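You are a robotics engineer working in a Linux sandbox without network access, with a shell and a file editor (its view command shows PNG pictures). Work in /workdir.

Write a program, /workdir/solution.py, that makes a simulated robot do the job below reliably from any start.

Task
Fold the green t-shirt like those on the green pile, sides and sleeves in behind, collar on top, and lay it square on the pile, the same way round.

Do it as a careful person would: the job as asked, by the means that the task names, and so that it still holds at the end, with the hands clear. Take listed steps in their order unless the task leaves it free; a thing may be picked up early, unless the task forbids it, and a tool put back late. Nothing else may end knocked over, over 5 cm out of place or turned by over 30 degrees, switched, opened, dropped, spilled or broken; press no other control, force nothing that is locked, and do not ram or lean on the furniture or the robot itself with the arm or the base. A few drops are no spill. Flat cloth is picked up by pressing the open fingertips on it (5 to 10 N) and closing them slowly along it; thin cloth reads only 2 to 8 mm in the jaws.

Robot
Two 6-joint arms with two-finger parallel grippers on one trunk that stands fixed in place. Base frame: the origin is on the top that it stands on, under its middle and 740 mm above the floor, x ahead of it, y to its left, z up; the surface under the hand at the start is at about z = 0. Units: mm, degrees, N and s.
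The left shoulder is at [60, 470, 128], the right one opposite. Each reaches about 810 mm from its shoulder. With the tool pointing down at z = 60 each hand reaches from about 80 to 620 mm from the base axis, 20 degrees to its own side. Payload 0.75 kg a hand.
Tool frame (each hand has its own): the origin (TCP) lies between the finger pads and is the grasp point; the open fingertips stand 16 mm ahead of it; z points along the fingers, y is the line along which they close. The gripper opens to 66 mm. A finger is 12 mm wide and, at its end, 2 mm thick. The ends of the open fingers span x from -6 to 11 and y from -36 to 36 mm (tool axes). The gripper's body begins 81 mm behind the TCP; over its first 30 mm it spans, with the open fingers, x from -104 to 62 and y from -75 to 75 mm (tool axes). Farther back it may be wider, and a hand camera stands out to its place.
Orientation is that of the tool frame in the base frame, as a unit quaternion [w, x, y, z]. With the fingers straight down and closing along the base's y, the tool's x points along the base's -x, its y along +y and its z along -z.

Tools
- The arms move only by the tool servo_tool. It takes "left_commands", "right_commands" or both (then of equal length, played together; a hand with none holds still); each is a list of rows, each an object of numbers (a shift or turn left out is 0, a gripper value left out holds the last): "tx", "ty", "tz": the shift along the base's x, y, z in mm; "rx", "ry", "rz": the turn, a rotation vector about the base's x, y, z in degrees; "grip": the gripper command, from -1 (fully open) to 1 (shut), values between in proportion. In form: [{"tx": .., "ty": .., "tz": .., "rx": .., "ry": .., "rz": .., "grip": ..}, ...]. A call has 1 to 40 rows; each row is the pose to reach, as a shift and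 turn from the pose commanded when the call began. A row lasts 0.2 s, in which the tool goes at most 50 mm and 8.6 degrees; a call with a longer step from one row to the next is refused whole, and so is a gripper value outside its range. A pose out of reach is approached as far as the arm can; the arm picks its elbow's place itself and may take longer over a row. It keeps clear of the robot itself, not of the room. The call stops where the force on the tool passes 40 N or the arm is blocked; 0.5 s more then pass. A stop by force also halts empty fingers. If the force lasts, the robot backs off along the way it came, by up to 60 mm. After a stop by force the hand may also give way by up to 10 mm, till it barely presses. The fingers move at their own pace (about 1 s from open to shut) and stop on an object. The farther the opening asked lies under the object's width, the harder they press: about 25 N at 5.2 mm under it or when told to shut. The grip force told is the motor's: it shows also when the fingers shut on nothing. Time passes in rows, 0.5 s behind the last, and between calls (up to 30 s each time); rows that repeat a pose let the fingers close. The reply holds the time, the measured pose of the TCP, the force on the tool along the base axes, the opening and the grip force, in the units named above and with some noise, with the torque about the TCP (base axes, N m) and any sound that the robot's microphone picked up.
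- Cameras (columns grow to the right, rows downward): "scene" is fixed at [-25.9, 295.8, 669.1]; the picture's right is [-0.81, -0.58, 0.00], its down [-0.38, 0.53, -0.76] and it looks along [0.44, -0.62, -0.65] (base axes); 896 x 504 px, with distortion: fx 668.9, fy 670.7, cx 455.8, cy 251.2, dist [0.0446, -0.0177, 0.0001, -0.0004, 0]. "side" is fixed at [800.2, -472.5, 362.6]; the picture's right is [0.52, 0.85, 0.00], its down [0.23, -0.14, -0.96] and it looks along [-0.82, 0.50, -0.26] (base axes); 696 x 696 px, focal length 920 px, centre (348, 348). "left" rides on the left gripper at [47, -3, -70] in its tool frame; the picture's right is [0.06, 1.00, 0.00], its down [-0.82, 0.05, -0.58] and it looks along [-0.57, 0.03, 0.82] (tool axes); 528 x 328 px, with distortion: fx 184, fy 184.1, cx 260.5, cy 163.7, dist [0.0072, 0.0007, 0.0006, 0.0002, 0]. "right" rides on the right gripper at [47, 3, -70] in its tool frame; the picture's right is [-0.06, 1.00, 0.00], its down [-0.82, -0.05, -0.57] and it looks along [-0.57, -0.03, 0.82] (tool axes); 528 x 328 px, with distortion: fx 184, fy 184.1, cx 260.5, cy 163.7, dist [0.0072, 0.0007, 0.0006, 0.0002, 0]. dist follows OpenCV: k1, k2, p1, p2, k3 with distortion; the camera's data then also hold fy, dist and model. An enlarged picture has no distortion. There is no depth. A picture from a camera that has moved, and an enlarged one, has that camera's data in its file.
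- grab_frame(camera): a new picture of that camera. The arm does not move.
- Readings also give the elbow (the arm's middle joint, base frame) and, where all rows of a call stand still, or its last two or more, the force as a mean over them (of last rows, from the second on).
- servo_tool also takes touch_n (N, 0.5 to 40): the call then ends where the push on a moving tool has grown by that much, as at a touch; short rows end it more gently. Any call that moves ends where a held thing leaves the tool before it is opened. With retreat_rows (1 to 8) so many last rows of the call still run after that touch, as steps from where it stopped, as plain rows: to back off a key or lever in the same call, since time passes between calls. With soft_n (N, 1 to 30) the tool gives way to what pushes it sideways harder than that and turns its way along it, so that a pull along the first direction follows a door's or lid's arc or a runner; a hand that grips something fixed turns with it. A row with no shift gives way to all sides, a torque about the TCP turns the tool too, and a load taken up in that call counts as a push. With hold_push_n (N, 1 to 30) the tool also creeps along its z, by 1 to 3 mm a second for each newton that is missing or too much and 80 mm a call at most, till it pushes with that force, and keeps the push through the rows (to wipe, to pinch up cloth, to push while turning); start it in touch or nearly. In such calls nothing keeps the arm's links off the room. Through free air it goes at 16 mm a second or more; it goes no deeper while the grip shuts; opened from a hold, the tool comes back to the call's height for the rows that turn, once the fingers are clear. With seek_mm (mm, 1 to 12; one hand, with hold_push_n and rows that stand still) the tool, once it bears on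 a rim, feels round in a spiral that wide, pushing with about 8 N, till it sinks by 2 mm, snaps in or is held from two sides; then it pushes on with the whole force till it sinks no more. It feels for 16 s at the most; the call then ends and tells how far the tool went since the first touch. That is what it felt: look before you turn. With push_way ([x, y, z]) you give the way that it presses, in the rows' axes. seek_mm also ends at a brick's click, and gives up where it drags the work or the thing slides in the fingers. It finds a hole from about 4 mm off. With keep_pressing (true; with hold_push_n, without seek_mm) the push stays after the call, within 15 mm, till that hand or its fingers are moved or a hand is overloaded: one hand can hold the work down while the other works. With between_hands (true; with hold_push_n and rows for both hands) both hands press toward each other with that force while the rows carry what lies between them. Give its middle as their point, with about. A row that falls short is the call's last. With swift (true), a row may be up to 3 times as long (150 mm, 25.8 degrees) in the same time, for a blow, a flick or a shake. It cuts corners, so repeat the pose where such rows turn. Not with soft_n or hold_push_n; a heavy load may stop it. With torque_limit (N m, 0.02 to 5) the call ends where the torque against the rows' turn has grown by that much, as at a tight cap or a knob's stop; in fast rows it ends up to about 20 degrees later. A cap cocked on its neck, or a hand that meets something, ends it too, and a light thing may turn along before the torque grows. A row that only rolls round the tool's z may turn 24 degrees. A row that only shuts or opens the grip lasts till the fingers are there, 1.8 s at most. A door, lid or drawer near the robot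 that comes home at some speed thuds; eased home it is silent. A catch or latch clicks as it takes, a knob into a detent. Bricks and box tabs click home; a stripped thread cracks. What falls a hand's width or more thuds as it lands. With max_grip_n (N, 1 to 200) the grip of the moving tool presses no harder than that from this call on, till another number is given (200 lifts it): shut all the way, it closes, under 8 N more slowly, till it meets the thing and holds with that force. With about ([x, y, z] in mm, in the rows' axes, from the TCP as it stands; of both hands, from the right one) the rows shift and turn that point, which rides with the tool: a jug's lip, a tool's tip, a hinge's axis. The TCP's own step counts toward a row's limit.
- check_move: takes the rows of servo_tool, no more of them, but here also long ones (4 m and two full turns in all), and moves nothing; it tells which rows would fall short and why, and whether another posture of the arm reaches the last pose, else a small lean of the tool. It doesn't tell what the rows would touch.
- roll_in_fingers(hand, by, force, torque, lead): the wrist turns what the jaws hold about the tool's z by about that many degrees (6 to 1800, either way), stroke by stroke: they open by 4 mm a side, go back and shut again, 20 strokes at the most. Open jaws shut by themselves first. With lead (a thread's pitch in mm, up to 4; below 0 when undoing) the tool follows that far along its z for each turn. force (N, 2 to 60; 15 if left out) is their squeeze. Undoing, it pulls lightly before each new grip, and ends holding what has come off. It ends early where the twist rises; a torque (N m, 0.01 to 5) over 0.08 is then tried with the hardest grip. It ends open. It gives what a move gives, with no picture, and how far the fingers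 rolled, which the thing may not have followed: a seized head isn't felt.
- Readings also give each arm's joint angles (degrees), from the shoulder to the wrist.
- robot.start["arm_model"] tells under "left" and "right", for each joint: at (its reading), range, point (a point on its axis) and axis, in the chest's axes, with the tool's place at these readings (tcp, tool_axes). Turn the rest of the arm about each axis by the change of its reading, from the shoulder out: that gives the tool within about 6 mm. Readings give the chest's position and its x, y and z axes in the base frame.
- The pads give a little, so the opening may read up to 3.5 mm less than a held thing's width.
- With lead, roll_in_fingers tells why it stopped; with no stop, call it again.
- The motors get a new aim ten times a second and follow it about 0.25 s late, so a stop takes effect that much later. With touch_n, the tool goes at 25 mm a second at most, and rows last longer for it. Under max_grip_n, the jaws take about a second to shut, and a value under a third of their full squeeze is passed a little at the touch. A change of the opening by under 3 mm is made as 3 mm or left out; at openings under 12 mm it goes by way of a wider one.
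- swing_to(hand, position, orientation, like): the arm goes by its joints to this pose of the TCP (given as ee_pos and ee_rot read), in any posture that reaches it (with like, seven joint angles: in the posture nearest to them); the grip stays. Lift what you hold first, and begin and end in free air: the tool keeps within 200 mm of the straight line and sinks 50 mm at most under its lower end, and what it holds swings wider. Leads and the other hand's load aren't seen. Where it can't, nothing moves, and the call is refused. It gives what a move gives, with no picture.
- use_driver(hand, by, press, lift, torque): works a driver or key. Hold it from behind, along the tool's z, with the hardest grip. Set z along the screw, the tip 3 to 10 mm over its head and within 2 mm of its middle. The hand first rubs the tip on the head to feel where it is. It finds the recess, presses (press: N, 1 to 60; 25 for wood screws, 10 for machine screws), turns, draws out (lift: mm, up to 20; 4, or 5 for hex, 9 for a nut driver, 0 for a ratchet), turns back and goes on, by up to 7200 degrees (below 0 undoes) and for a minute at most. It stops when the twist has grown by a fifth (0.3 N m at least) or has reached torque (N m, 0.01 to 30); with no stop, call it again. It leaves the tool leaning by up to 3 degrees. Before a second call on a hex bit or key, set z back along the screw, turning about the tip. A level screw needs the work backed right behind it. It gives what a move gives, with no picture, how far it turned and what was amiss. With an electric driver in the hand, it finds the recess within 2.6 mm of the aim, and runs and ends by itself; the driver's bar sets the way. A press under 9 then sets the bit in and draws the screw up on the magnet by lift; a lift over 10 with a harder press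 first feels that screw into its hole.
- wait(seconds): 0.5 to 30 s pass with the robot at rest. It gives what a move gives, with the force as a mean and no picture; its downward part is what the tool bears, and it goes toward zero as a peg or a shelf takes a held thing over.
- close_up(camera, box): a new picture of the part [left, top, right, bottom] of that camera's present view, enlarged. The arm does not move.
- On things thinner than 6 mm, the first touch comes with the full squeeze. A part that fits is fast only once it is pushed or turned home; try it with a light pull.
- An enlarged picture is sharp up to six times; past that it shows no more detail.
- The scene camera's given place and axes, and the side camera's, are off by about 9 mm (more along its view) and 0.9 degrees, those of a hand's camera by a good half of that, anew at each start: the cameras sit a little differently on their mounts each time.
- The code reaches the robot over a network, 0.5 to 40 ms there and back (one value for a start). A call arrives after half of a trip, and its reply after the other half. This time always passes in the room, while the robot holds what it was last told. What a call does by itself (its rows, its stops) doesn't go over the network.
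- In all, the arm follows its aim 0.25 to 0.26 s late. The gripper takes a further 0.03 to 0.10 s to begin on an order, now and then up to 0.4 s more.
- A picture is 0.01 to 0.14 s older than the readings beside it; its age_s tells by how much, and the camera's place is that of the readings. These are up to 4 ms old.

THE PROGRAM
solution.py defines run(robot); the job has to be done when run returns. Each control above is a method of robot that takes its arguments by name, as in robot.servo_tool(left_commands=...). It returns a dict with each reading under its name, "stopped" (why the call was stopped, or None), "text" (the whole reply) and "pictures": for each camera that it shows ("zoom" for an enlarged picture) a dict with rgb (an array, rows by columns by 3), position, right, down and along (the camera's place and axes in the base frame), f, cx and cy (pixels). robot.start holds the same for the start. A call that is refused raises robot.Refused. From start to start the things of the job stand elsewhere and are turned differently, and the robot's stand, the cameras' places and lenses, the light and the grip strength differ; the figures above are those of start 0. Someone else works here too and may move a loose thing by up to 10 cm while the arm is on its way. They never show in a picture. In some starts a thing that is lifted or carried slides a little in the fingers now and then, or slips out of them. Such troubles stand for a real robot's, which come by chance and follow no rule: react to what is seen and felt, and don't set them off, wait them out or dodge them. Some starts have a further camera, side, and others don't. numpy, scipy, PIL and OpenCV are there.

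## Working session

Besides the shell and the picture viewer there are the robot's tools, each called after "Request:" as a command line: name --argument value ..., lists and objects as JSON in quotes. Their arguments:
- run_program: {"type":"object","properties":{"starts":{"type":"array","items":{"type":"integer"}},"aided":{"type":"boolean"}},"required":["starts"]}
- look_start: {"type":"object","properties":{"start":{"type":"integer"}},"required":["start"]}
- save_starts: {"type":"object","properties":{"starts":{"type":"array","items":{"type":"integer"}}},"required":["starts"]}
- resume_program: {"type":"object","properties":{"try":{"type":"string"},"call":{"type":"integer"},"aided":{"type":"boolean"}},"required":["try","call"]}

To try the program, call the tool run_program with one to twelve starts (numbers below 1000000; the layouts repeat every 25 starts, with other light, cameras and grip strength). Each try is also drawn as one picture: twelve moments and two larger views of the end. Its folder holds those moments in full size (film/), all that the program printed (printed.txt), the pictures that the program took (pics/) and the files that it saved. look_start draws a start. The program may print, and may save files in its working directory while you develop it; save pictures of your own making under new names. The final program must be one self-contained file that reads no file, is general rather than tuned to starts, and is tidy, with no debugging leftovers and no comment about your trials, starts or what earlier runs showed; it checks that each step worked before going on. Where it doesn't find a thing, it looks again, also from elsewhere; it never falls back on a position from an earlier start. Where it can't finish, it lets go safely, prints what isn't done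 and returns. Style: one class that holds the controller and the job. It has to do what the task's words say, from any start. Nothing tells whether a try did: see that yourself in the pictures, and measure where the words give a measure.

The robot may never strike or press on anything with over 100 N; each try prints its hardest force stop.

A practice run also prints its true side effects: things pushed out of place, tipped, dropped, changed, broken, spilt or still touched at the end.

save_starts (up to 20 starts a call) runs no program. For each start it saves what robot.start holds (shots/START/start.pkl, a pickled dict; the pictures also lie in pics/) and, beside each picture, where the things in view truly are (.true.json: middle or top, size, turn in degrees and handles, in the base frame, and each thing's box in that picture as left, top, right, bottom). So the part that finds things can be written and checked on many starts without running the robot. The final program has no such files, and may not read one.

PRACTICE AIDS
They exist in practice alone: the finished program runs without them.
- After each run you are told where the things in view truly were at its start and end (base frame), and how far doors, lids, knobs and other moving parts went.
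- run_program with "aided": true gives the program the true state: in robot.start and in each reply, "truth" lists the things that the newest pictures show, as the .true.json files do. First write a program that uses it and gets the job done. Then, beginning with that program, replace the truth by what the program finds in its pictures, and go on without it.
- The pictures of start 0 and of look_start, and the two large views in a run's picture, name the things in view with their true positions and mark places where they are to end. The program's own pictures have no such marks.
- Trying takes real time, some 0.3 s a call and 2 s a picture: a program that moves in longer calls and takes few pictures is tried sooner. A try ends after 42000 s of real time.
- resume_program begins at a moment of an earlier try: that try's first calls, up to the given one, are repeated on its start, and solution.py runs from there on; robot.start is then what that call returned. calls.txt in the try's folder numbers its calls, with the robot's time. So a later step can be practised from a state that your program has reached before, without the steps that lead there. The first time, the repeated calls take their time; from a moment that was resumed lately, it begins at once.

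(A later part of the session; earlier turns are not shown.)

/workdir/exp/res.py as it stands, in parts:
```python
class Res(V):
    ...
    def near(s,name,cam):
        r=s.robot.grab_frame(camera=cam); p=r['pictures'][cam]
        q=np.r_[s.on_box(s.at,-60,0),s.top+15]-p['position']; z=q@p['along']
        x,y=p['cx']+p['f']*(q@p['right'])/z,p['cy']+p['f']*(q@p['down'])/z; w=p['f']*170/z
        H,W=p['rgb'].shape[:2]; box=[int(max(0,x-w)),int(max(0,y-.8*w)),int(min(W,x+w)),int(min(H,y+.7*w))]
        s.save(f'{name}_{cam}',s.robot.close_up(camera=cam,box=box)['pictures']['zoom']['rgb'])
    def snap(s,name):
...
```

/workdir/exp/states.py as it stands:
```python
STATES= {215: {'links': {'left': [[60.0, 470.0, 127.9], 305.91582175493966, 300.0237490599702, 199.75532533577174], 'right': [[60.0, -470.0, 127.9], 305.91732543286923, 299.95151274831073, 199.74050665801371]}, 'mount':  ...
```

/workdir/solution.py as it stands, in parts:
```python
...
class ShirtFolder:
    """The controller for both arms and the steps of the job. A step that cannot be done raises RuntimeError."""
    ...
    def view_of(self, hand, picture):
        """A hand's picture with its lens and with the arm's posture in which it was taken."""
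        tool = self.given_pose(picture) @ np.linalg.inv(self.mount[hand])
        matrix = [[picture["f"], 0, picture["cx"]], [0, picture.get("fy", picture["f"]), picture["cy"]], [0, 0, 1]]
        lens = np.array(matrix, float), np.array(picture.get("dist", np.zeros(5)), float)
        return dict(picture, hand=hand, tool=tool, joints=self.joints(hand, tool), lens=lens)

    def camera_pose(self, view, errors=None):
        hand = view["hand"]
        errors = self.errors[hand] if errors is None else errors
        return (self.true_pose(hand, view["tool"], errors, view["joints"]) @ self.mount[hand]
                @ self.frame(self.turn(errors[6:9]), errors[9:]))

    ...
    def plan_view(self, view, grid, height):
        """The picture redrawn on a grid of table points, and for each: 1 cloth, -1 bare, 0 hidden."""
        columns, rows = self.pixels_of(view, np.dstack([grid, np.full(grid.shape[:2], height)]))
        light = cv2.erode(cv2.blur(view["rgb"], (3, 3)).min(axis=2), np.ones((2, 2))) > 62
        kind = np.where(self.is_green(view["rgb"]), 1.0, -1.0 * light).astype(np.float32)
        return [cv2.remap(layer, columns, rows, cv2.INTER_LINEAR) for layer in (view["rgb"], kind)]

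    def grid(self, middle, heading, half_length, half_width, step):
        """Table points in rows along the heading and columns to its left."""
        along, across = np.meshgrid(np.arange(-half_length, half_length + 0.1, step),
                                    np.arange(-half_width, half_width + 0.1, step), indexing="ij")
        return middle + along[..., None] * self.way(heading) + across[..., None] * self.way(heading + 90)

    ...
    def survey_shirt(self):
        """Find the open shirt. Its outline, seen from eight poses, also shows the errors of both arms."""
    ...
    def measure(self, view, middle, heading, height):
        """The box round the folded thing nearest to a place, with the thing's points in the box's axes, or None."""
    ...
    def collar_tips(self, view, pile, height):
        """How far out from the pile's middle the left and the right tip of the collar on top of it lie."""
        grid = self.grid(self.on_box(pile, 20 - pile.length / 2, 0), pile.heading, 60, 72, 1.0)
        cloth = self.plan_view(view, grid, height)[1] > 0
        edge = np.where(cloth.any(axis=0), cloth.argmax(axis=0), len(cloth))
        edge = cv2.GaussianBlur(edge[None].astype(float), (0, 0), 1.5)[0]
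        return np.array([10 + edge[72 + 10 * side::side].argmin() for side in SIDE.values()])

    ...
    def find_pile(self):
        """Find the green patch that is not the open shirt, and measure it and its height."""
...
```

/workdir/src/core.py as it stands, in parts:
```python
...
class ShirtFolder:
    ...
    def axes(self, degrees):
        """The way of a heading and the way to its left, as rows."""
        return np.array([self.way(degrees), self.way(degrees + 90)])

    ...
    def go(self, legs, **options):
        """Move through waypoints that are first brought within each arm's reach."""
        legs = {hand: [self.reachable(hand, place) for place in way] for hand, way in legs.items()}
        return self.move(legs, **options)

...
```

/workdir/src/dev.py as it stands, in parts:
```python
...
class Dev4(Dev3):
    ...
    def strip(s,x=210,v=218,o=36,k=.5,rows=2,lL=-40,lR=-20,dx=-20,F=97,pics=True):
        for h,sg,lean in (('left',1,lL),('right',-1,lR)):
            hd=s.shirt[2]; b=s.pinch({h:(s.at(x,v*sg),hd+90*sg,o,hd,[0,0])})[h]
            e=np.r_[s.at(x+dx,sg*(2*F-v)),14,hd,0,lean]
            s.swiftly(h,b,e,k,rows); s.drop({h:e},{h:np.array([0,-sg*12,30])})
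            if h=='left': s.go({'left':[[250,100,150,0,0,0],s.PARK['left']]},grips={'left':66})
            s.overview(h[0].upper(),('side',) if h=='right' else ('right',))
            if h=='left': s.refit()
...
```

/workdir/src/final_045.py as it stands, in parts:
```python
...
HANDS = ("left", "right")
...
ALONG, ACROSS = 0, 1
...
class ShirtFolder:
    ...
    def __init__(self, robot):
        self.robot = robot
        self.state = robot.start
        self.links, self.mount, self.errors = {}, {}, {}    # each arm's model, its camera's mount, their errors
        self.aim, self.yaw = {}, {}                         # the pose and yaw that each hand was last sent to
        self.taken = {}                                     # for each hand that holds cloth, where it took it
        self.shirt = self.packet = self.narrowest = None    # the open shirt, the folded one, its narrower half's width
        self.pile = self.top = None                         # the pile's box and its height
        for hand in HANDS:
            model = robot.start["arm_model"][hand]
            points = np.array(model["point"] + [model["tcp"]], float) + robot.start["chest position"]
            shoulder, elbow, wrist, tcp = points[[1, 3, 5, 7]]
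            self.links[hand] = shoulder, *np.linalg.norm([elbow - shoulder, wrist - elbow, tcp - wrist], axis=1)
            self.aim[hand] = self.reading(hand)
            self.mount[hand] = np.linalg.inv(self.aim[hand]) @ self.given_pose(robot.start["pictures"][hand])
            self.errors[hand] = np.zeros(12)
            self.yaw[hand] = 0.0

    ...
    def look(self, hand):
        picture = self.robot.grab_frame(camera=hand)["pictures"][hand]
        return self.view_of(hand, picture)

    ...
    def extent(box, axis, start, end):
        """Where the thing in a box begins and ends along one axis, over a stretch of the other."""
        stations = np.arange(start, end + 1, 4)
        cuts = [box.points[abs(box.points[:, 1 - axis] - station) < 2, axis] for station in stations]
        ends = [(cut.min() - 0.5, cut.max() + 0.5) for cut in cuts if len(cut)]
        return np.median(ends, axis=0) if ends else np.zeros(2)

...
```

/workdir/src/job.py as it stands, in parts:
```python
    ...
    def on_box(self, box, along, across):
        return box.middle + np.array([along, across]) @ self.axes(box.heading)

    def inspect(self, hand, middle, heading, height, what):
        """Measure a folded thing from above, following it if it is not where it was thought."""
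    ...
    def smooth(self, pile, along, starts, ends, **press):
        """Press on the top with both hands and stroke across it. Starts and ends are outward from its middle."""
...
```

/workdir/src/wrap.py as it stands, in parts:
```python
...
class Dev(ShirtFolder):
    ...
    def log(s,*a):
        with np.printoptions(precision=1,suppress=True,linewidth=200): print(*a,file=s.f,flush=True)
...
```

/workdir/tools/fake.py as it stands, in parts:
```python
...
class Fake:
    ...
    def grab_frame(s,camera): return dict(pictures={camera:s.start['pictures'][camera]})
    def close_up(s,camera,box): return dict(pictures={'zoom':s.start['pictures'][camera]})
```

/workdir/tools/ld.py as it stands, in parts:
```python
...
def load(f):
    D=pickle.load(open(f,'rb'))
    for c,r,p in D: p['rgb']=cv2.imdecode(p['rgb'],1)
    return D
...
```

```bash
cd /workdir && cat > tools/tips_data2.py <<'EOF'
import sys,glob,json,pickle,numpy as np,cv2
from multiprocessing import Pool
exec(open('/workdir/src/final_045.py').read())
class R: pass
def pic(p):
    d=json.load(open(p[:-4]+'.json')); d['rgb']=cv2.imread(p)[...,::-1].copy(); return d
def one(a):
    run_,n=a; d=f'/workdir/runs/{run_}_start{n}'
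    r=R(); r.start=pickle.load(open(f'/workdir/shots/{n}/start.pkl','rb'))
    P=[p for p in sorted(glob.glob(d+'/pics/*.png')) if '/000_' not in p]; it=iter(P)
    f=ShirtFolder(r); f.park=lambda *a:None; f.look_from=lambda h,p: f.view_of(h,pic(next(it)))
    f.survey_shirt(); f.find_pile(); rest=list(it)
    last=max(i for i,p in enumerate(rest) if 'right' in p)
    V=lambda L,h='left':[v for v in (f.view_of(h,pic(p)) for p in L if h in p) if f.camera_pose(v)[2,3]>250]
    before,after=V(rest[:last]),V(rest[last:])
    return n,dict(run=run_,mount=f.mount,errors=f.errors,links=f.links,top=f.top,own=f.pile,befores=before[-3:],before=before[-1],after=after[0],afters=after,packet=V(rest,'right')[-1])
if __name__=='__main__':
    with Pool(4) as p: D=dict(p.map(one,[('023',n) for n in range(201,213)]+[('026',n) for n in range(213,225)]+[('037',n) for n in range(225,237)]+[('039',n) for n in range(237,249)]+[('045',n) for n in range(249,261)]))
    pickle.dump(D,open('/workdir/view/tips2.pkl','wb'))
EOF
time python3 tools/tips_data2.py
cat > tools/tp.py <<'EOF'
import pickle,numpy as np,cv2
exec(open('/workdir/solution.py').read())
D=pickle.load(open('/workdir/view/tips2.pkl','rb'))
def F(n):
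    d=D[n]; f=ShirtFolder.__new__(ShirtFolder); f.mount,f.errors,f.links,f.top,f.pile=d['mount'],d['errors'],d['links'],d['top'],d['own']
    f.box=lambda v,z,h=5: f.measure(v,f.camera_pose(v)[:2,3]+[90,0],h,z)
    return f,d,f.box(d['before'],f.top-10)
EOF
python3 - <<'EOF'
exec(open('/workdir/tools/tp.py').read())
for n in D:
    f,d,p=F(n); due=f.collar_tips(p.view,p,f.top-5)
    out=[]
    for v in d['afters'][:-1]:
        w=f.box(v,f.top+14); out.append((f.collar_tips(v,p,f.top+14).tolist(),round(w.length),round(w.width)))
    print(n,'top',f.top,'due',due,out)
EOF
```

```text
201 top 37.0 due [45 52] [([56, 46], 228, 187)]
202 top 41.0 due [43 53] [([37, 65], 220, 199)]
203 top 41.0 due [44 52] [([60, 21], 213, 183)]
204 top 43.0 due [44 51] [([49, 43], 216, 192)]
205 top 45.0 due [46 49] [([59, 42], 215, 179)]
206 top 39.0 due [46 50] [([60, 41], 226, 201)]
207 top 41.0 due [46 50] [([56, 45], 214, 183)]
208 top 41.0 due [45 50] [([43, 40], 221, 196)]
209 top 39.0 due [44 51] [([43, 47], 220, 191)]
210 top 41.0 due [44 51] [([41, 38], 218, 196)]
211 top 41.0 due [46 51] [([49, 50], 223, 189)]
212 top 39.0 due [45 51] [([54, 46], 225, 201)]
213 top 39.0 due [45 51] [([50, 51], 220, 205)]
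214 top 37.0 due [43 53] [([40, 57], 221, 205)]
215 top 43.0 due [45 49] [([42, 19], 219, 188)]
216 top 41.0 due [45 49] [([56, 47], 222, 197)]
217 top 41.0 due [44 51] [([44, 57], 224, 193)]
218 top 43.0 due [43 52] [([41, 59], 220, 178)]
219 top 43.0 due [45 52] [([42, 58], 217, 198)]
220 top 39.0 due [47 50] [([66, 38], 224, 194)]
221 top 41.0 due [42 51] [([48, 54], 221, 188)]
222 top 39.0 due [43 52] [([41, 50], 222, 199)]
223 top 39.0 due [45 50] [([57, 43], 224, 184)]
224 top 41.0 due [44 52] [([56, 46], 218, 195)]
225 top 37.0 due [41 55] [([37, 58], 218, 181)]
226 top 41.0 due [44 52] [([44, 58], 219, 192)]
227 top 39.0 due [44 51] [([48, 53], 219, 191)]
228 top 39.0 due [43 53] [([54, 45], 217, 200)]
229 top 41.0 due [46 50] [([46, 52], 218, 193)]
230 top 39.0 due [47 49] [([36, 66], 219, 194), ([43, 61], 220, 195)]
231 top 45.0 due [46 49] [([53, 48], 226, 201)]
232 top 41.0 due [45 51] [([45, 56], 218, 183)]
233 top 39.0 due [45 50] [([62, 38], 232, 191), ([54, 47], 230, 190)]
234 top 39.0 due [44 51] [([50, 53], 223, 197)]
235 top 39.0 due [44 51] [([53, 48], 225, 188)]
236 top 41.0 due [45 51] [([44, 56], 222, 180)]
237 top 41.0 due [45 49] [([56, 38], 216, 181)]
238 top 37.0 due [44 50] [([52, 51], 219, 196)]
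239 top 37.0 due [46 51] [([42, 34], 214, 195), ([66, 37], 215, 197), ([59, 43], 218, 195)]
240 top 43.0 due [45 49] [([48, 52], 222, 200)]
241 top 41.0 due [42 52] [([41, 49], 214, 192)]
242 top 37.0 due [45 50] [([41, 60], 224, 197)]
243 top 41.0 due [46 50] [([42, 41], 214, 183)]
244 top 41.0 due [44 50] [([42, 38], 226, 199)]
245 top 37.0 due [43 52] [([60, 40], 226, 192)]
246 top 41.0 due [44 51] [([44, 44], 219, 189)]
247 top 39.0 due [44 51] [([44, 66], 219, 181)]
248 top 41.0 due [45 50] [([59, 42], 222, 196)]
249 top 43.0 due [43 50] [([42, 48], 210, 191)]
250 top 39.0 due [45 51] [([45, 56], 223, 187)]
251 top 39.0 due [45 51] [([42, 61], 216, 202)]
252 top 39.0 due [42 54] [([39, 65], 226, 194), ([42, 62], 224, 193)]
253 top 39.0 due [43 51] [([42, 28], 216, 190), ([69, 30], 218, 191), ([56, 41], 219, 187)]
254 top 39.0 due [46 49] [([32, 67], 224, 201), ([36, 64], 228, 202), ([36, 64], 227, 203), ([42, 60], 230, 201)]
255 top 41.0 due [46 49] [([48, 52], 225, 184)]
256 top 43.0 due [45 50] [([44, 48], 215, 194)]
257 top 39.0 due [45 51] [([42, 49], 209, 197)]
258 top 39.0 due [46 49] [([47, 56], 231, 186)]
259 top 41.0 due [43 50] [([42, 26], 218, 188), ([10, 13], 221, 191), ([10, 10], 227, 188), ([10, 26], 233, 190)]
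260 top 43.0 due [45 49] [([53, 49], 226, 193)]
real	1m36.217s
user	3m4.275s
sys	0m2.546s
```

```bash
cd /workdir && cat > tools/state2.py <<'EOF'
# usage: state2.py RUN:START ... : controller states at the moment before the lay, for resumed practice tries
import sys,glob,json,pickle,numpy as np,cv2
from multiprocessing import Pool
exec(open('/workdir/src/final_045.py').read())
class R: pass
def pic(p):
    d=json.load(open(p[:-4]+'.json')); d['rgb']=cv2.imread(p)[...,::-1].copy(); return d
def one(arg):
    run_,n=arg.split(':'); n=int(n); d=f'/workdir/runs/{run_}_start{n}'
    r=R(); r.start=pickle.load(open(f'/workdir/shots/{n}/start.pkl','rb'))
    P=[p for p in sorted(glob.glob(d+'/pics/*.png')) if '/000_' not in p]; it=iter(P)
    G=[l.split() for l in open(d+'/calls.txt') if 'grab_frame' in l]; assert len(G)==len(P)
    f=ShirtFolder(r); f.park=lambda *a:None; f.look_from=lambda h,p: f.view_of(h,pic(next(it)))
    f.survey_shirt(); f.find_pile(); rest=list(it)
    V=[(p,f.view_of(h,pic(p))) for p in rest for h in HANDS if h in p]; V=[(p,v,f.camera_pose(v)[2,3]) for p,v in V]
    high=[(p,v,z) for p,v,z in V if z>250]
    last=max(i for i,(p,v,z) in enumerate(high) if 'right' in p)
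    k=last-1; assert 'left' in high[k][0]
    j=k
    while 'left' in high[j-1][0]: j-=1
    box=lambda v,z: f.measure(v,f.camera_pose(v)[:2,3]+[90,0],0,z)
    home,pile,pk=box(high[j][1],f.top-10),box(high[k][1],f.top-10),box(high[j-1][1],12)
    sv=[v for p,v,z in high if 'right' in p and z>355][-1]; strip=f.measure(sv,f.shirt[:2],f.shirt[2],7)
    neck=-strip.length/2; hem=f.extent(strip,ALONG,-16,16)[1]
    narrow=min(np.ptp(f.extent(strip,ACROSS,*s)) for s in((neck+40,neck+115),(hem-70,hem-15)))
    lite=lambda b: dict(heading=float(b.heading),height=float(b.height),middle=b.middle.tolist(),length=float(b.length),width=float(b.width))
    g=G[P.index(high[k][0])]
    print(arg,'call',g[0],'clock',g[1],'strip',round(strip.length),'narrow',narrow,'pile',pile.middle.round(),pile.heading,'side' in r.start['pictures'],file=sys.stderr)
    return n,dict(links={h:[np.array(x).tolist() for x in f.links[h]] for h in HANDS},mount={h:f.mount[h].tolist() for h in HANDS},errors={h:f.errors[h].tolist() for h in HANDS},top=float(f.top),own=lite(f.pile),home=lite(home),pile=lite(pile),packet=lite(pk),narrow=float(narrow),clock=float(g[1]),call=int(g[0]),cam=[float(x) for x in high[k][1]['position']])
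if __name__=='__main__':
    with Pool(4) as p: print('STATES=',repr(dict(p.map(one,sys.argv[1:]))))
EOF
python3 tools/state2.py 045:249 045:257 045:256 045:259 045:253 045:254 039:243 039:239 023:203 026:215 023:210 > exp/states.py; nproc
```

```text
2045:256 call 112 clock 174.2 strip 458 narrow 179.0776041764613 pile [366. 147.] 8.5 True
045:249 call 109 clock 167.9 strip 458 narrow 181.0 pile [372. 147.] 9.0 True
045:257 call 109 clock 171.2 strip 459 narrow 185.40813286504425 pile [346. 147.] 8.0 True
045:259 call 112 clock 166.8 strip 462 narrow 171.31523455367628 pile [259. 149.] 9.5 True
045:254 call 120 clock 193.6 strip 450 narrow 170.90429855083738 pile [365. 142.] 8.0 True
045:253 call 109 clock 170.7 strip 451 narrow 176.85367389132017 pile [365. 145.] 8.0 True
039:243 call 109 clock 166.3 strip 449 narrow 165.85999448676696 pile [420. 144.] 10.5 True
039:239 call 109 clock 169.4 strip 453 narrow 180.30975199684815 pile [319. 147.] 8.5 True
026:215 call 112 clock 171.6 strip 456 narrow 180.99999999999997 pile [275. 144.] 8.5 True
023:203 call 109 clock 166.4 strip 457 narrow 170.7846835559975 pile [360. 145.] 8.0 True
023:210 call 109 clock 171.2 strip 459 narrow 183.13269456565314 pile [407. 149.] 10.0 True
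```

```bash
cd /workdir && cat > exp/res2.py <<'EOF'
class Res2(Res):
    def __init__(s,robot):
        n=min(STATES,key=lambda n:abs(STATES[n]['clock']-robot.start['clock'])+np.linalg.norm(np.array(STATES[n]['cam'])-robot.start['pictures']['left']['position']))
        super().__init__(robot,n); s.log('START',n); s.narrowest=STATES[n]['narrow']; s.at.view=s.view_of('left',robot.start['pictures']['left'])
        s.yaw={'left':s.at.heading,'right':20.}; s.film={}; s.N=n
    def piles(s): return []
    def lay_on(s,pile):
        s.laying=True; ShirtFolder.lay_on(s,pile); s.laying=False; s.snap('on'); s.n=0
    def save(s,name,im):
        if name.endswith(('_scene','_side','_top')):
            im=cv2.resize(im,(360,300) if not name.endswith('_top') else (280,300),interpolation=cv2.INTER_AREA); im=cv2.copyMakeBorder(im,0,0,0,360-im.shape[1],0)
            cv2.putText(im,f'{s.N} {name}',(4,16),0,.55,(255,0,0),2); s.film.setdefault(name.split('_')[-1],[]).append(im)
            W=max(map(len,s.film.values())); cv2.imwrite('strip.jpg',np.vstack([np.hstack(r+[np.zeros((300,360,3),np.uint8)]*(W-len(r))) for r in s.film.values()])[...,::-1])
    def shot(s,*a): pass
    def near(s,name,cam):
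        r=s.robot.grab_frame(camera=cam); p=r['pictures'][cam]
        q=(np.r_[s.on_box(s.at,120,0),s.top+190] if name=='hang' else np.r_[s.on_box(s.at,-60,0),s.top+20])-p['position']; z=q@p['along']
        x,y=p['cx']+p['f']*(q@p['right'])/z,p['cy']+p['f']*(q@p['down'])/z; w=p['f']*140/z
        H,W=p['rgb'].shape[:2]; box=[int(max(0,x-w)),int(max(0,y-.83*w)),int(min(W,x+w)),int(min(H,y+.83*w))]
        s.save(f'{name}_{cam}',s.robot.close_up(camera=cam,box=box)['pictures']['zoom']['rgb'])
    def final(s):
        s.go({"right": [[300, -150, 200, 90, 0, 10]]}); s.stage='sm'
        return s.inspect("left", s.at.middle, s.at.heading, s.top + 14, "pile")
EOF
cat > tools/rbuild2.sh <<'EOF'
cd /workdir; cat src/core.py src/job.py src/wrap.py exp/snap.py exp/states.py exp/res.py exp/res2.py exp/$1.py > solution.py; python3 -c "compile(open('solution.py').read(),'s','exec')"
EOF
cat > exp/e30.py <<'EOF'
def run(robot):
    s=Res2(robot); pile=s.at
    s.lay_on(pile); s.smooth(pile,-62,48,74); s.smooth(pile,82,55,55); s.final()
EOF
bash tools/rbuild2.sh e30
```

```text
(no output)
```

Request:
resume_program --try "045_start257" --call 109 --aided true

```text
start 257: the program crashed; ended at 174 s after 3 calls; force stops 0; side effects: sports pile was pushed out of place; picture: runs/047_start257/film.png
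truly, at the start (base frame, mm): green t-shirt middle [279.0, -100.0, 2.0], its own corners (two of the hem, then the upper outer ends) [[510.0, 67.0, 2.0], [511.0, -266.0, 2.0], [164.0, -352.0, 3.0], [164.0, 153.0, 3.0]], the middle of its top edge [76.0, -100.0, 2.0], 100% lying open; folded green t-shirt middle [357.0, 386.0, 31.0], turned 82.0 degrees; folded green t-shirt middle [360.0, 399.0, 10.0], turned 79.0 degrees
truly, at the end (base frame, mm): green t-shirt middle [249.0, -130.0, 11.0], its own corners (two of the hem, then the upper outer ends) [[340.0, -177.0, 7.0], [351.0, -100.0, 7.0], [290.0, -178.0, 9.0], [271.0, -101.0, 16.0]], the middle of its top edge [364.0, -142.0, 2.0], 29% lying open; folded green t-shirt middle [351.0, 143.0, 31.0], turned 98.0 degrees; folded green t-shirt middle [349.0, 144.0, 10.0], turned 95.0 degrees
Traceback (most recent call last):
  File "solution.py", line 1089, in run
    s.lay_on(pile); s.smooth(pile,-62,48,74); s.smooth(pile,82,55,55); s.final()
    ~~~~~~~~^^^^^^
  File "solution.py", line 1071, in lay_on
    s.laying=True; ShirtFolder.lay_on(s,pile); s.laying=False; s.snap('on'); s.n=0
                   ~~~~~~~~~~~~~~~~~~^^^^^^^^
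  File "solution.py", line 789, in lay_on
    self.check_packet(self.packet.middle, self.packet.heading)
    ~~~~~~~~~~~~~~~~~^^^^^^^^^^^^^^^^^^^^^^^^^^^^^^^^^^^^^^^^^
  File "solution.py", line 720, in check_packet
    self.packet = self.inspect("right", middle, heading, 12, "folded shirt")
                  ~~~~~~~~~~~~^^^^^^^^^^^^^^^^^^^^^^^^^^^^^^^^^^^^^^^^^^^^^^
  File "solution.py", line 961, in inspect
    s.plan(name,m,a,height,150,140,(229,189)); s.tell(name)
    ~~~~~~^^^^^^^^^^^^^^^^^^^^^^^^^^^^^^^^^^^
  File "solution.py", line 953, in plan
    s.save(name+'_top',im)
           ~~~~^~~~~~~
TypeError: unsupported operand type(s) for +: 'NoneType' and 'str'
```

```bash
cd /workdir && sed -i "s/s.film={}; s.N=n/s.film={}; s.N=n; s.stage='S2'/" exp/res2.py && bash tools/rbuild2.sh e30; ls runs | tail -3
```

```text
045_start259
045_start260
047_start257
```

Request:
resume_program --try "045_start257" --call 109 --aided true

```text
start 257: the program ran to its end; ended at 221 s after 54 calls; force stops 0; side effects: sports pile was pushed out of place; picture: runs/048_start257/film.png
truly, at the start (base frame, mm): green t-shirt middle [279.0, -100.0, 2.0], its own corners (two of the hem, then the upper outer ends) [[510.0, 67.0, 2.0], [511.0, -266.0, 2.0], [164.0, -352.0, 3.0], [164.0, 153.0, 3.0]], the middle of its top edge [76.0, -100.0, 2.0], 100% lying open; folded green t-shirt middle [357.0, 386.0, 31.0], turned 82.0 degrees; folded green t-shirt middle [360.0, 399.0, 10.0], turned 79.0 degrees
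truly, at the end (base frame, mm): green t-shirt middle [359.0, 146.0, 52.0], its own corners (two of the hem, then the upper outer ends) [[270.0, 91.0, 50.0], [258.0, 167.0, 49.0], [343.0, 103.0, 48.0], [342.0, 177.0, 52.0]], the middle of its top edge [250.0, 133.0, 44.0], 29% lying open; folded green t-shirt middle [351.0, 143.0, 31.0], turned 98.0 degrees; folded green t-shirt middle [349.0, 144.0, 10.0], turned 95.0 degrees
```

```bash
cd /workdir; cut -c1-230 runs/048_start257/log.txt | grep -v TEXT | tail -62
```

```text
START 257
t=173.4 n=8 r want [ 205.9 -124.3  247.    -6.    -9.9    1. ] err [ 0.2 -4.4 -3.2  0.3  0.7 -1.5] F [-1.2, -4.5, -3.7] w 65.8 0.0 j [  6 100  67] 
BOX S2 [ 254.2 -129.6] -4.0 L 230.2 W 188.7 fill 0.93 collar 11.2 top 39.0
  TRUTH S2 [[340.0, -177.0, 7.0], [351.0, -100.0, 7.0], [290.0, -178.0, 9.0], [271.0, -101.0, 16.0]] [364.0, -142.0, 2.0] 31.0
t=176.6 n=8 r want [ 308.6 -228.1   58.    -4.     0.     0. ] err [-1.5  3.1  6.5 -0.1  0.1  1. ] F [0.3, 0.8, 1.2] w 65.8 0.0 j [-1 60 46] 
t=176.6 n=8 l want [321.8 -39.4  58.   -4.    0.    0. ] err [-0.6 -0.9  1.4  0.1 -0.1 -0.3] F [1.7, -0.3, 1.9] w 66.0 0.0 j [-2 89 63] 
t=178.9 n=3 l want [327.1 -49.2  33.   -4.   -0.4  -5.5] err [ -3.7   1.  -12.4   0.3  -0.7   1.3] F [2.9, -7.2, 0.3] w 62.0 0.2 j [ 1 78 62] 
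t=178.9 n=3 r want [ 314.9 -223.2   33.    -4.     0.4    5.5] err [ 0.1 -2.   0.9 -0.   0.1 -0. ] F [0.9, 0.9, 0.6] w 61.8 0.1 j [ 3 50 41] 
t=179.8 n=2 l want [327.1 -49.2   7.   -4.   -0.4  -5.5] err [-2.5 -0.2 -0.1 -0.3 -0.1 -0.3] F [3.6, -8.6, 1.4] w 61.9 0.0 j [ 2 73 61] 
t=179.8 n=2 r want [ 314.9 -223.2    7.    -4.     0.4    5.5] err [ 1.2 -0.3 -0.6 -0.1  0.2  0.1] F [0.9, 1.2, 2.6] w 61.8 0.1 j [ 3 45 40] 
t=188.2 n=15 l want [325.1 -77.3   8.7  -4.   -1.7 -24.8] err [ 4.7 -3.2 -1.3  0.3  1.1 -2.4] F [-0.1, 1.4, 8.4] w 7.2 11.9 j [18 45 49] 
t=188.2 n=15 r want [ 316.9 -195.1    8.7   -4.     1.7   24.8] err [ 2.6  1.4 -3.2 -0.1  0.4  0.6] F [-0.5, -1.6, 8.6] w 8.2 16.8 j [35 31  8] 
t=189.3 n=3 l want [320.5 -71.7  45.  -24.   -2.1 -29.9] err [ -3.7  -2.4 -15.5   0.1  -1.   -0.5] F [3.3, -7.1, -1.9] w 6.7 10.6 j [24 43 24] 
t=189.3 n=3 r want [ 311.5 -200.    45.    16.     2.1   29.9] err [-1.3  1.4 -0.5 -0.1 -0.9 -0.5] F [3.3, 3.0, -1.2] w 7.6 14.9 j [ 38  37 -13] 
t=194.6 n=23 l want [460.8 227.7 253.2 -82.   10.  -71.3] err [-0.5 -3.9 -2.8 -0.8 -3.3 -1.1] F [-3.6, -0.7, -1.4] w 6.5 10.5 j [  75   71 -100] 
t=194.6 n=23 r want [478.7 100.3 253.2  98.   -7.7  74.5] err [  2.6   1.  -11.5  -0.5  -0.8  -1.4] F [-7.7, -6.3, -0.9] w 7.5 14.8 j [ 63  61 -72] 
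  SNAP hang | corners 115,97,92 108,-90,86 132,-101,222 193,49,266 | own 124,-36,248 122,20,263 117,-42,190 125,24,182 | mid 131,-2,168 | neck 166,0,262 | top 286.0 | hands 124,61,250 128,-64,242
t=198.5 n=15 l want [ 276.8  213.    61.  -154.     4.6  -32.7] err [ 1.8 -3.5  3.5 -0.2 -2.6  1.1] F [3.3, -5.1, -0.3] w 6.9 11.4 j [  39   36 -144] 
t=198.5 n=15 r want [296.6  71.7  69.  170.   -4.6  32.7] err [ -4.5   3.4 -10.   -0.1  -1.5  -1.2] F [3.7, 11.5, -0.2] w 7.9 16.1 j [  25   48 -127] 
  SNAP laid | corners -68,86,87 -70,-81,81 112,-97,47 113,92,49 | own -77,-38,54 -77,31,57 -9,-42,47 7,30,51 | mid 17,-1,56 | neck -80,13,59 | top 96.0 | hands -58,72,64 -63,-63,59
t=200.7 n=7 l want [ 268.4  272.4  131.  -154.     4.6  -32.7] err [-3.2 -0.8 -2.9 -0.9 -3.4  1.9] F [0.5, -0.2, -1.9] w 35.9 0.0 j [  31   55 -142] 
t=200.7 n=7 r want [305.   12.3 139.  170.   -4.6  32.7] err [ -3.8  -2.  -17.1   0.4  -2.1  -2.6] F [-0.2, 0.0, -2.7] w 36.2 0.0 j [  25   55 -130] 
  SNAP on | corners -81,85,49 -80,-97,45 113,-96,46 113,92,48 | own -79,-39,49 -79,23,50 -8,-42,48 8,29,51 | mid 17,-2,54 | neck -83,9,50 | top 85.0 | hands -62,135,128 -63,-129,122
t=203.4 n=10 l want [270.5 237.  145.  -82.    4.9 -34.7] err [1.5 4.2 1.1 0.3 0.1 2.2] F [-1.6, 2.6, -1.8] w 23.9 0.0 j [ 30  50 -63] 
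t=203.4 n=10 r want [298.3  39.  153.   98.   -4.9  34.7] err [ 4.  -3.  11.1 -0.3  2.2 -2.6] F [-3.9, -5.5, -1.9] w 24.2 0.1 j [ 20  57 -50] 
t=204.6 n=3 l want [277.7 185.5  95.  -82.    4.9 -34.7] err [ 3.6 -0.7  5.5  0.2  0.6 -0.4] F [0.7, -0.6, 2.1] w 23.9 0.0 j [ 38  35 -67] 
t=204.6 n=3 r want [291.1  90.4  95.   98.   -4.9  34.7] err [-0.9 -2.8 -2.5 -0.7 -0.  -0.4] F [-3.5, -5.4, 0.1] w 24.2 0.1 j [ 25  48 -52] 
t=205.9 n=4 l want [277.7 185.5  55.  -82.    4.9 -34.7] err [ 0.9 -2.   2.7  0.2  0.3 -0.5] F [1.0, 0.3, 3.8] w 23.8 0.1 j [ 48  28 -78] 
t=205.9 n=4 r want [291.1  90.4  55.   98.   -4.9  34.7] err [3.4 4.9 8.6 0.2 0.6 1.1] F [0.6, 1.4, 1.0] w 24.2 0.0 j [ 28  43 -57] 
t=206.7 n=1 l want [277.7 185.5  55.  -82.    4.9 -34.7] err [ 0.1 -2.1  0.9 -0.3  0.2 -0.5] F [-0.7, 0.3, 5.6] w 23.8 0.2 j [ 49  28 -79] 
t=206.7 n=1 r want [291.1  90.4  55.   98.   -4.9  34.7] err [ 0.2  1.2  0.3  0.2 -0.1  0.3] F [1.5, 4.1, 2.8] w 24.2 0.2 j [ 28  43 -57] 
t=208.1 n=4 l want [274.1 211.3  55.  -82.    4.9 -34.7] err [-1.4 -5.1  0.9 -0.2 -0.4 -0.3] F [4.1, -5.8, 5.2] w 23.9 0.2 j [ 49  30 -82] 
t=208.1 n=4 r want [294.7  64.7  63.   98.   -4.9  34.7] err [-8.9  4.  -7.5  0.8 -1.1 -0.2] F [3.2, 7.8, 0.5] w 24.2 0.2 j [ 30  42 -61] 
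t=209.2 n=3 l want [273.3 217.2 140.  -82.    4.9 -34.7] err [ -3.9   7.8 -14.    0.   -1.2   1.7] F [0.0, -0.8, -2.7] w 23.9 0.2 j [ 33  46 -64] 
t=209.2 n=3 r want [295.5  58.8 148.   98.   -4.9  34.7] err [  3.3  -5.2 -13.4  -0.5  -0.6  -1.6] F [0.1, -0.1, -2.5] w 24.2 0.1 j [ 24  55 -52] 
  SNAP sm1 | corners -84,92,50 -92,-97,53 112,-97,49 111,92,52 | own -84,-45,49 -84,32,49 -9,-43,48 0,31,52 | mid 13,-2,53 | neck -97,-0,44 | top 73.0 | hands -65,88,126 -59,-86,135
t=211.0 n=4 l want [413.1 257.  145.  -82.    4.9 -34.7] err [ 0.5 -0.6  3.4  0.4  0.4 -0.4] F [-4.4, 0.9, -0.2] w 23.9 0.0 j [ 36  58 -78] 
t=211.0 n=4 r want [440.9  59.  153.   98.   -3.7  36.3] err [ 3.7  1.2 11.  -0.4  0.9  0.9] F [-1.9, -2.1, 0.9] w 24.2 0.0 j [ 26  75 -55] 
t=211.9 n=2 l want [419.4 212.5  95.  -82.    4.9 -34.7] err [ 3.2  0.9  5.5  0.1  0.6 -0.1] F [0.5, -0.1, 1.9] w 23.9 0.1 j [ 38  48 -79] 
t=211.9 n=2 r want [434.7 103.6  95.   98.   -2.1  38.8] err [-0.4  0.1  7.1  0.4  0.4  0.3] F [0.3, 1.4, 0.3] w 24.2 0.2 j [ 26  64 -57] 
t=213.3 n=4 l want [419.4 212.5  55.  -82.    4.9 -34.7] err [ 2.2  0.4  2.6  0.3  0.5 -0.2] F [-0.8, -0.2, 5.0] w 23.8 0.1 j [ 43  42 -86] 
t=213.3 n=4 r want [434.7 103.6  55.   98.   -3.2  37.2] err [-1.1  0.1  1.6  0.  -0.1  0.5] F [0.1, -1.1, 2.9] w 24.1 0.2 j [ 27  62 -59] 
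t=214.0 n=1 l want [419.4 212.5  55.  -82.    4.9 -34.7] err [ 2.2 -0.2  1.8 -0.   0.4 -0.2] F [0.1, 2.1, 6.8] w 23.8 0.1 j [ 44  42 -87] 
t=214.0 n=1 r want [434.7 103.6  55.   98.   -3.2  37.2] err [-0.7  0.2  0.5  0.3 -0.2  0.3] F [-7.0, -8.9, 3.2] w 24.1 0.1 j [ 27  63 -58] 
t=215.1 n=3 l want [418.5 218.4 140.  -82.    4.9 -34.7] err [ -8.9  -2.6 -18.4  -0.4  -2.4   0.6] F [-0.2, 0.4, -3.1] w 23.9 0.1 j [ 36  54 -75] 
t=215.1 n=3 r want [435.5  97.6 148.   98.   -0.5  41.3] err [ -0.8  -0.3 -30.2  -0.3  -1.2  -2.3] F [0.5, -0.2, -2.9] w 24.2 0.0 j [ 26  66 -56] 
  SNAP sm2 | corners -84,92,50 -92,-97,55 112,-97,48 112,91,49 | own -83,-45,50 -84,32,49 -9,-43,48 0,31,52 | mid 13,-2,52 | neck -97,-0,44 | top 73.0 | hands 73,60,122 81,-61,118
t=217.3 n=7 r want [ 300. -150.  200.   90.    0.   10.] err [ 7.8  4.7 26.9  0.8  1.3  1.7] F [3.6, 2.8, 1.6] w 24.2 0.1 j [  4  82 -44] 
t=220.4 n=13 l want [298.3 139.9 288.    8.   -9.9  -1.4] err [ 6.1  1.   8.7 -1.4  0.1  3. ] F [-4.4, 4.9, -4.5] w 66.0 0.0 j [  6 119  64] 
BOX sm [340.7 146.9] 8.0 L 226.0 W 195.0 fill 0.73 collar -7.9 top 39.0
  TRUTH sm [[270.0, 91.0, 50.0], [258.0, 167.0, 49.0], [343.0, 103.0, 48.0], [342.0, 177.0, 52.0]] [250.0, 133.0, 44.0] 73.0
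```

View /workdir/runs/048_start257/strip.jpg

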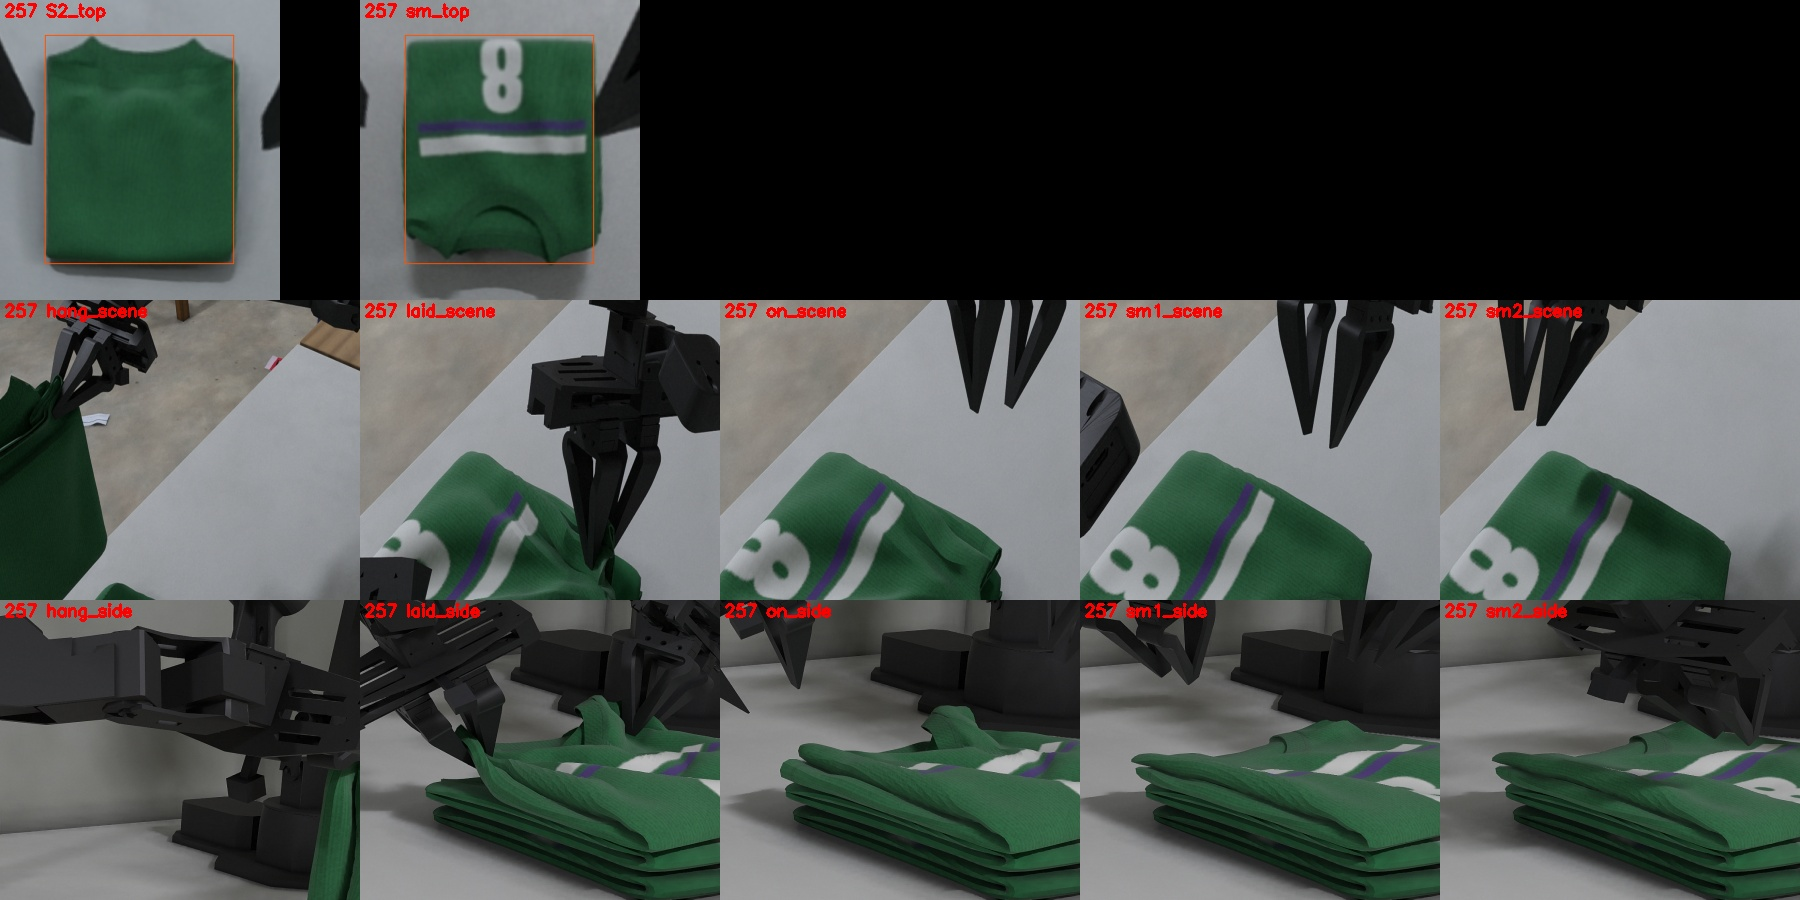

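```bash
cd /workdir && cp src/final_045.py solution.py && sed -i 's#/workdir/solution.py#/workdir/src/final_045.py#' tools/tp.py && python3 - <<'EOF'
exec(open('/workdir/tools/tp.py').read())
ims=[]
for n in D:
    f,d,p=F(n)
    g=f.grid(f.on_box(p,-62,0),p.heading+180,66,105,210/180)
    im=f.plan_view(d['after'],g,f.top+14)[0].copy()[:113,:180]
    im=np.uint8(np.clip(im*(130/np.median(im[...,1])),0,255))
    cv2.putText(im,str(n),(2,34),0,.45,(255,255,0),1); cv2.line(im,(90,0),(90,8),(255,0,0),1); cv2.line(im,(90,104),(90,113),(255,0,0),1); ims.append(im)
cv2.imwrite('/workdir/view/m.jpg',np.vstack([np.hstack(ims[i:i+10]) for i in range(0,60,10)])[...,::-1],[1,92])
EOF
```

```text
(no output)
```

View /workdir/view/m.jpg

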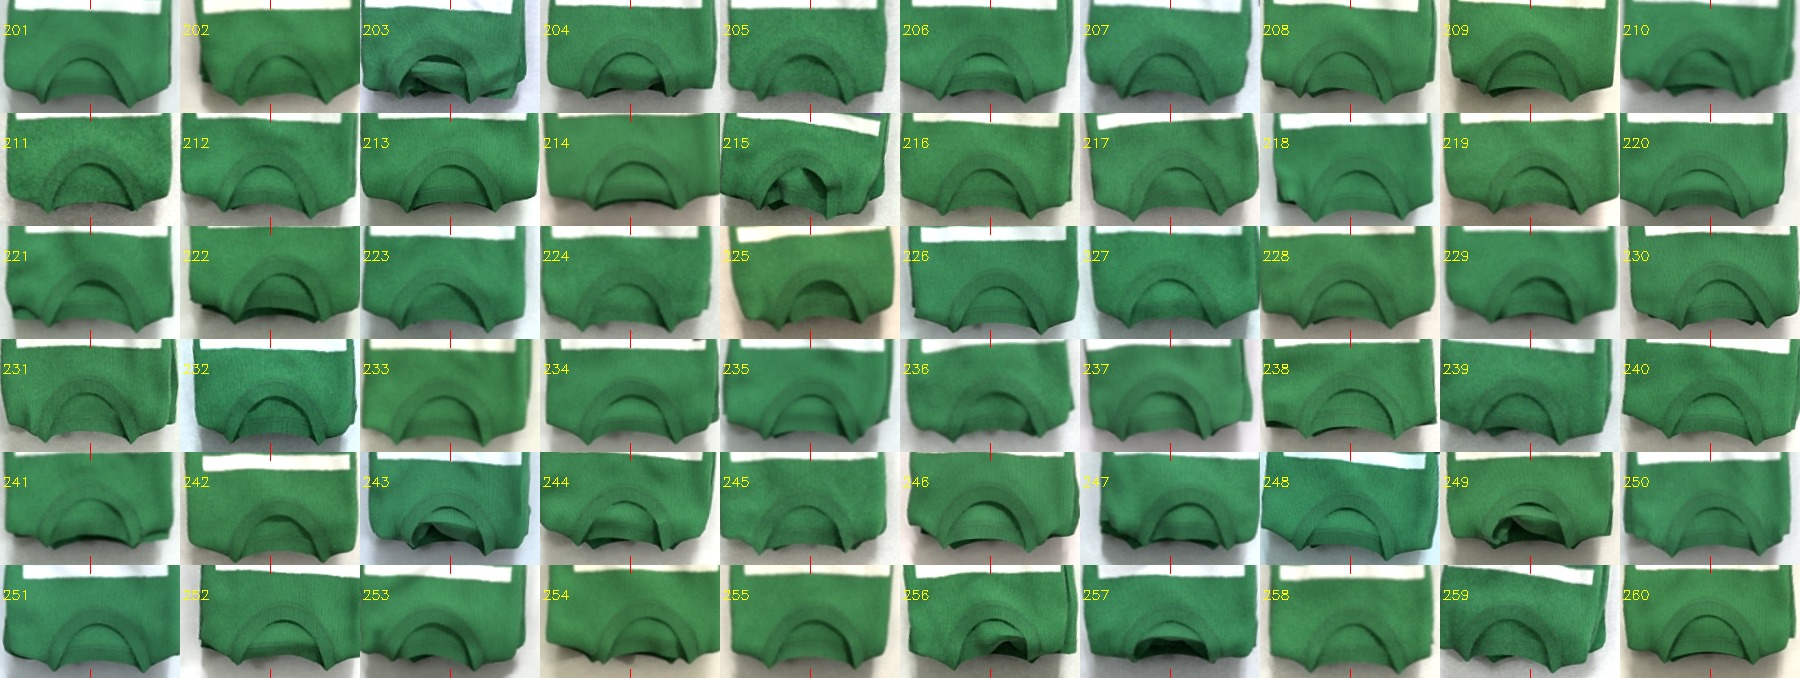

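```bash
cd /workdir && python3 - <<'EOF'
exec(open('exp/states.py').read())
runs={249:'045',257:'045',256:'045',259:'045',253:'045',254:'045',243:'039',239:'039',203:'023',215:'026',210:'023'}
for n,S in STATES.items():
    L=[l.split() for l in open(f'runs/{runs[n]}_start{n}/calls.txt') if l[0].isdigit()]; L={int(l[0]):l for l in L}
    c=S['call']; print(n,c+14,[f"{L[k][3][0]}{float(L[k][1])-float(L[k-1][1]):.1f}" for k in range(c+7,c+18)],L[c+14][1]); S['clock2']=float(L[c+14][1])
open('exp/states.py','w').write('STATES='+repr(STATES)+'\n')
EOF
cat > exp/res3.py <<'EOF'
class Res3(Res2):
    def __init__(s,robot):
        here=(np.array(robot.start['left_ee_pos'][:2])+robot.start['right_ee_pos'][:2])/2
        n=min(STATES,key=lambda n:30*abs(STATES[n]['clock2']-robot.start['clock'])+abs(STATES[n]['pile']['middle'][0]-60-here[0]))
        Res.__init__(s,robot,n); s.log('START',n); s.film={}; s.N=n; s.stage='sm'
        s.at.view=None
    def snap(s,name,zoom=True):
        if zoom:
            try: s.near(name,'side')
            except Exception as e: pass
        r=s.robot.grab_frame(camera='scene'); s.truth=r.get('truth',[])
        S=[t for t in s.truth if t['name']=='green t-shirt']; p=s.at
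        if S:
            t=S[0]; f=lambda q:np.round(np.c_[(np.array(q,ndmin=2)[:,:2]-p.middle)@s.axes(p.heading).T,np.array(q,ndmin=2)[:,2]])
            g=lambda q:' '.join(f'{a:.0f},{b:.0f},{c:.0f}' for a,b,c in f(q))
            s.log('  SNAP',name,'| corners',g(t['corners']),'| mid',g(t['centre']),'| neck',g(t['neck']),'| top',t['top_z'])
    def tell(s,name): pass
    def plan(s,name,mid,heading,z,hl,hw,ref=None): super().plan(name,s.at.middle,s.at.heading,z,hl,hw,ref)
EOF
cat > tools/rbuild3.sh <<'EOF'
cd /workdir; cat src/core.py src/job.py src/wrap.py exp/snap.py exp/states.py exp/res.py exp/res2.py exp/res3.py exp/$1.py > solution.py; python3 -c "compile(open('solution.py').read(),'s','exec')"
EOF
cat > exp/e31.py <<'EOF'
def run(robot):
    s=Res3(robot); pile=s.at
    import os; s.log('FILE',os.path.exists('/workdir/view/tips2.pkl'))
    s.snap('on'); s.final()
    s.smooth(pile,-62,48,74); s.final()
EOF
bash tools/rbuild3.sh e31
```

```text
249 123 ['g0.0', 's1.1', 's1.0', 's3.5', 's1.3', 's5.2', 's3.7', 's3.0', 's2.5', 's0.9', 's1.4'] 192.9
257 123 ['g0.0', 's1.2', 's0.9', 's4.3', 's1.3', 's5.2', 's3.6', 's2.5', 's2.5', 's1.2', 's1.4'] 196.7
256 126 ['g0.0', 's1.2', 's1.1', 's8.3', 's1.3', 's5.3', 's3.7', 's3.2', 's2.5', 's1.0', 's1.5'] 204.9
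259 126 ['g0.0', 's1.1', 's0.9', 's3.7', 's1.1', 's4.8', 's3.5', 's2.5', 's2.5', 's1.1', 's1.3'] 190.9
253 123 ['g0.1', 's1.2', 's0.9', 's3.6', 's1.1', 's5.2', 's3.6', 's2.0', 's2.5', 's1.0', 's1.3'] 194.9
254 134 ['g0.1', 's1.1', 's1.0', 's8.3', 's1.2', 's5.1', 's3.6', 's2.6', 's2.6', 's0.9', 's1.4'] 223.0
243 123 ['g0.0', 's1.2', 's1.0', 's3.5', 's1.1', 's5.4', 's3.8', 's2.3', 's2.5', 's1.0', 's1.6'] 190.9
239 123 ['g0.1', 's1.1', 's0.9', 's3.6', 's1.2', 's5.0', 's3.7', 's2.3', 's2.6', 's0.9', 's1.4'] 193.6
203 123 ['g0.1', 's1.1', 's0.9', 's3.7', 's1.2', 's5.3', 's3.5', 's2.1', 's2.6', 's1.0', 's1.5'] 190.6
215 126 ['g0.1', 's1.1', 's1.0', 's4.1', 's1.2', 's4.7', 's3.6', 's3.3', 's2.6', 's1.0', 's1.5'] 197.2
210 123 ['g0.1', 's1.1', 's1.0', 's8.4', 's1.1', 's5.5', 's3.9', 's2.2', 's2.5', 's1.0', 's1.4'] 200.8
```

Request:
resume_program --try "045_start249" --call 123 --aided true

```text
start 249: the program ran to its end; ended at 217 s after 20 calls; force stops 0; side effects: sports pile was pushed out of place; picture: runs/049_start249/film.png
truly, at the start (base frame, mm): green t-shirt middle [279.0, -100.0, 2.0], its own corners (two of the hem, then the upper outer ends) [[510.0, 67.0, 2.0], [510.0, -266.0, 2.0], [164.0, -352.0, 3.0], [164.0, 152.0, 3.0]], the middle of its top edge [76.0, -100.0, 2.0], 100% lying open; folded green t-shirt middle [381.0, 242.0, 31.0], turned 80.0 degrees; folded green t-shirt middle [385.0, 255.0, 10.0], turned 78.0 degrees
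truly, at the end (base frame, mm): green t-shirt middle [382.0, 153.0, 55.0], its own corners (two of the hem, then the upper outer ends) [[294.0, 94.0, 47.0], [276.0, 161.0, 50.0], [375.0, 105.0, 51.0], [367.0, 200.0, 55.0]], the middle of its top edge [296.0, 144.0, 49.0], 25% lying open; folded green t-shirt middle [377.0, 150.0, 31.0], turned 99.0 degrees; folded green t-shirt middle [375.0, 151.0, 10.0], turned 97.0 degrees
```

Request:
resume_program --try "045_start259" --call 126 --aided true

```text
start 259: the program ran to its end; ended at 214 s after 20 calls; force stops 0; side effects: sports pile was pushed out of place; picture: runs/050_start259/film.png
truly, at the start (base frame, mm): green t-shirt middle [279.0, -100.0, 2.0], its own corners (two of the hem, then the upper outer ends) [[510.0, 67.0, 2.0], [510.0, -266.0, 2.0], [164.0, -352.0, 3.0], [164.0, 152.0, 3.0]], the middle of its top edge [76.0, -100.0, 2.0], 100% lying open; folded green t-shirt middle [271.0, 291.0, 31.0], turned 74.0 degrees; folded green t-shirt middle [276.0, 298.0, 10.0], turned 71.0 degrees
truly, at the end (base frame, mm): green t-shirt middle [258.0, 154.0, 54.0], its own corners (two of the hem, then the upper outer ends) [[168.0, 121.0, 45.0], [158.0, 170.0, 44.0], [225.0, 99.0, 55.0], [236.0, 212.0, 56.0]], the middle of its top edge [154.0, 150.0, 43.0], 26% lying open; folded green t-shirt middle [256.0, 150.0, 31.0], turned 99.0 degrees; folded green t-shirt middle [254.0, 151.0, 10.0], turned 97.0 degrees
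```

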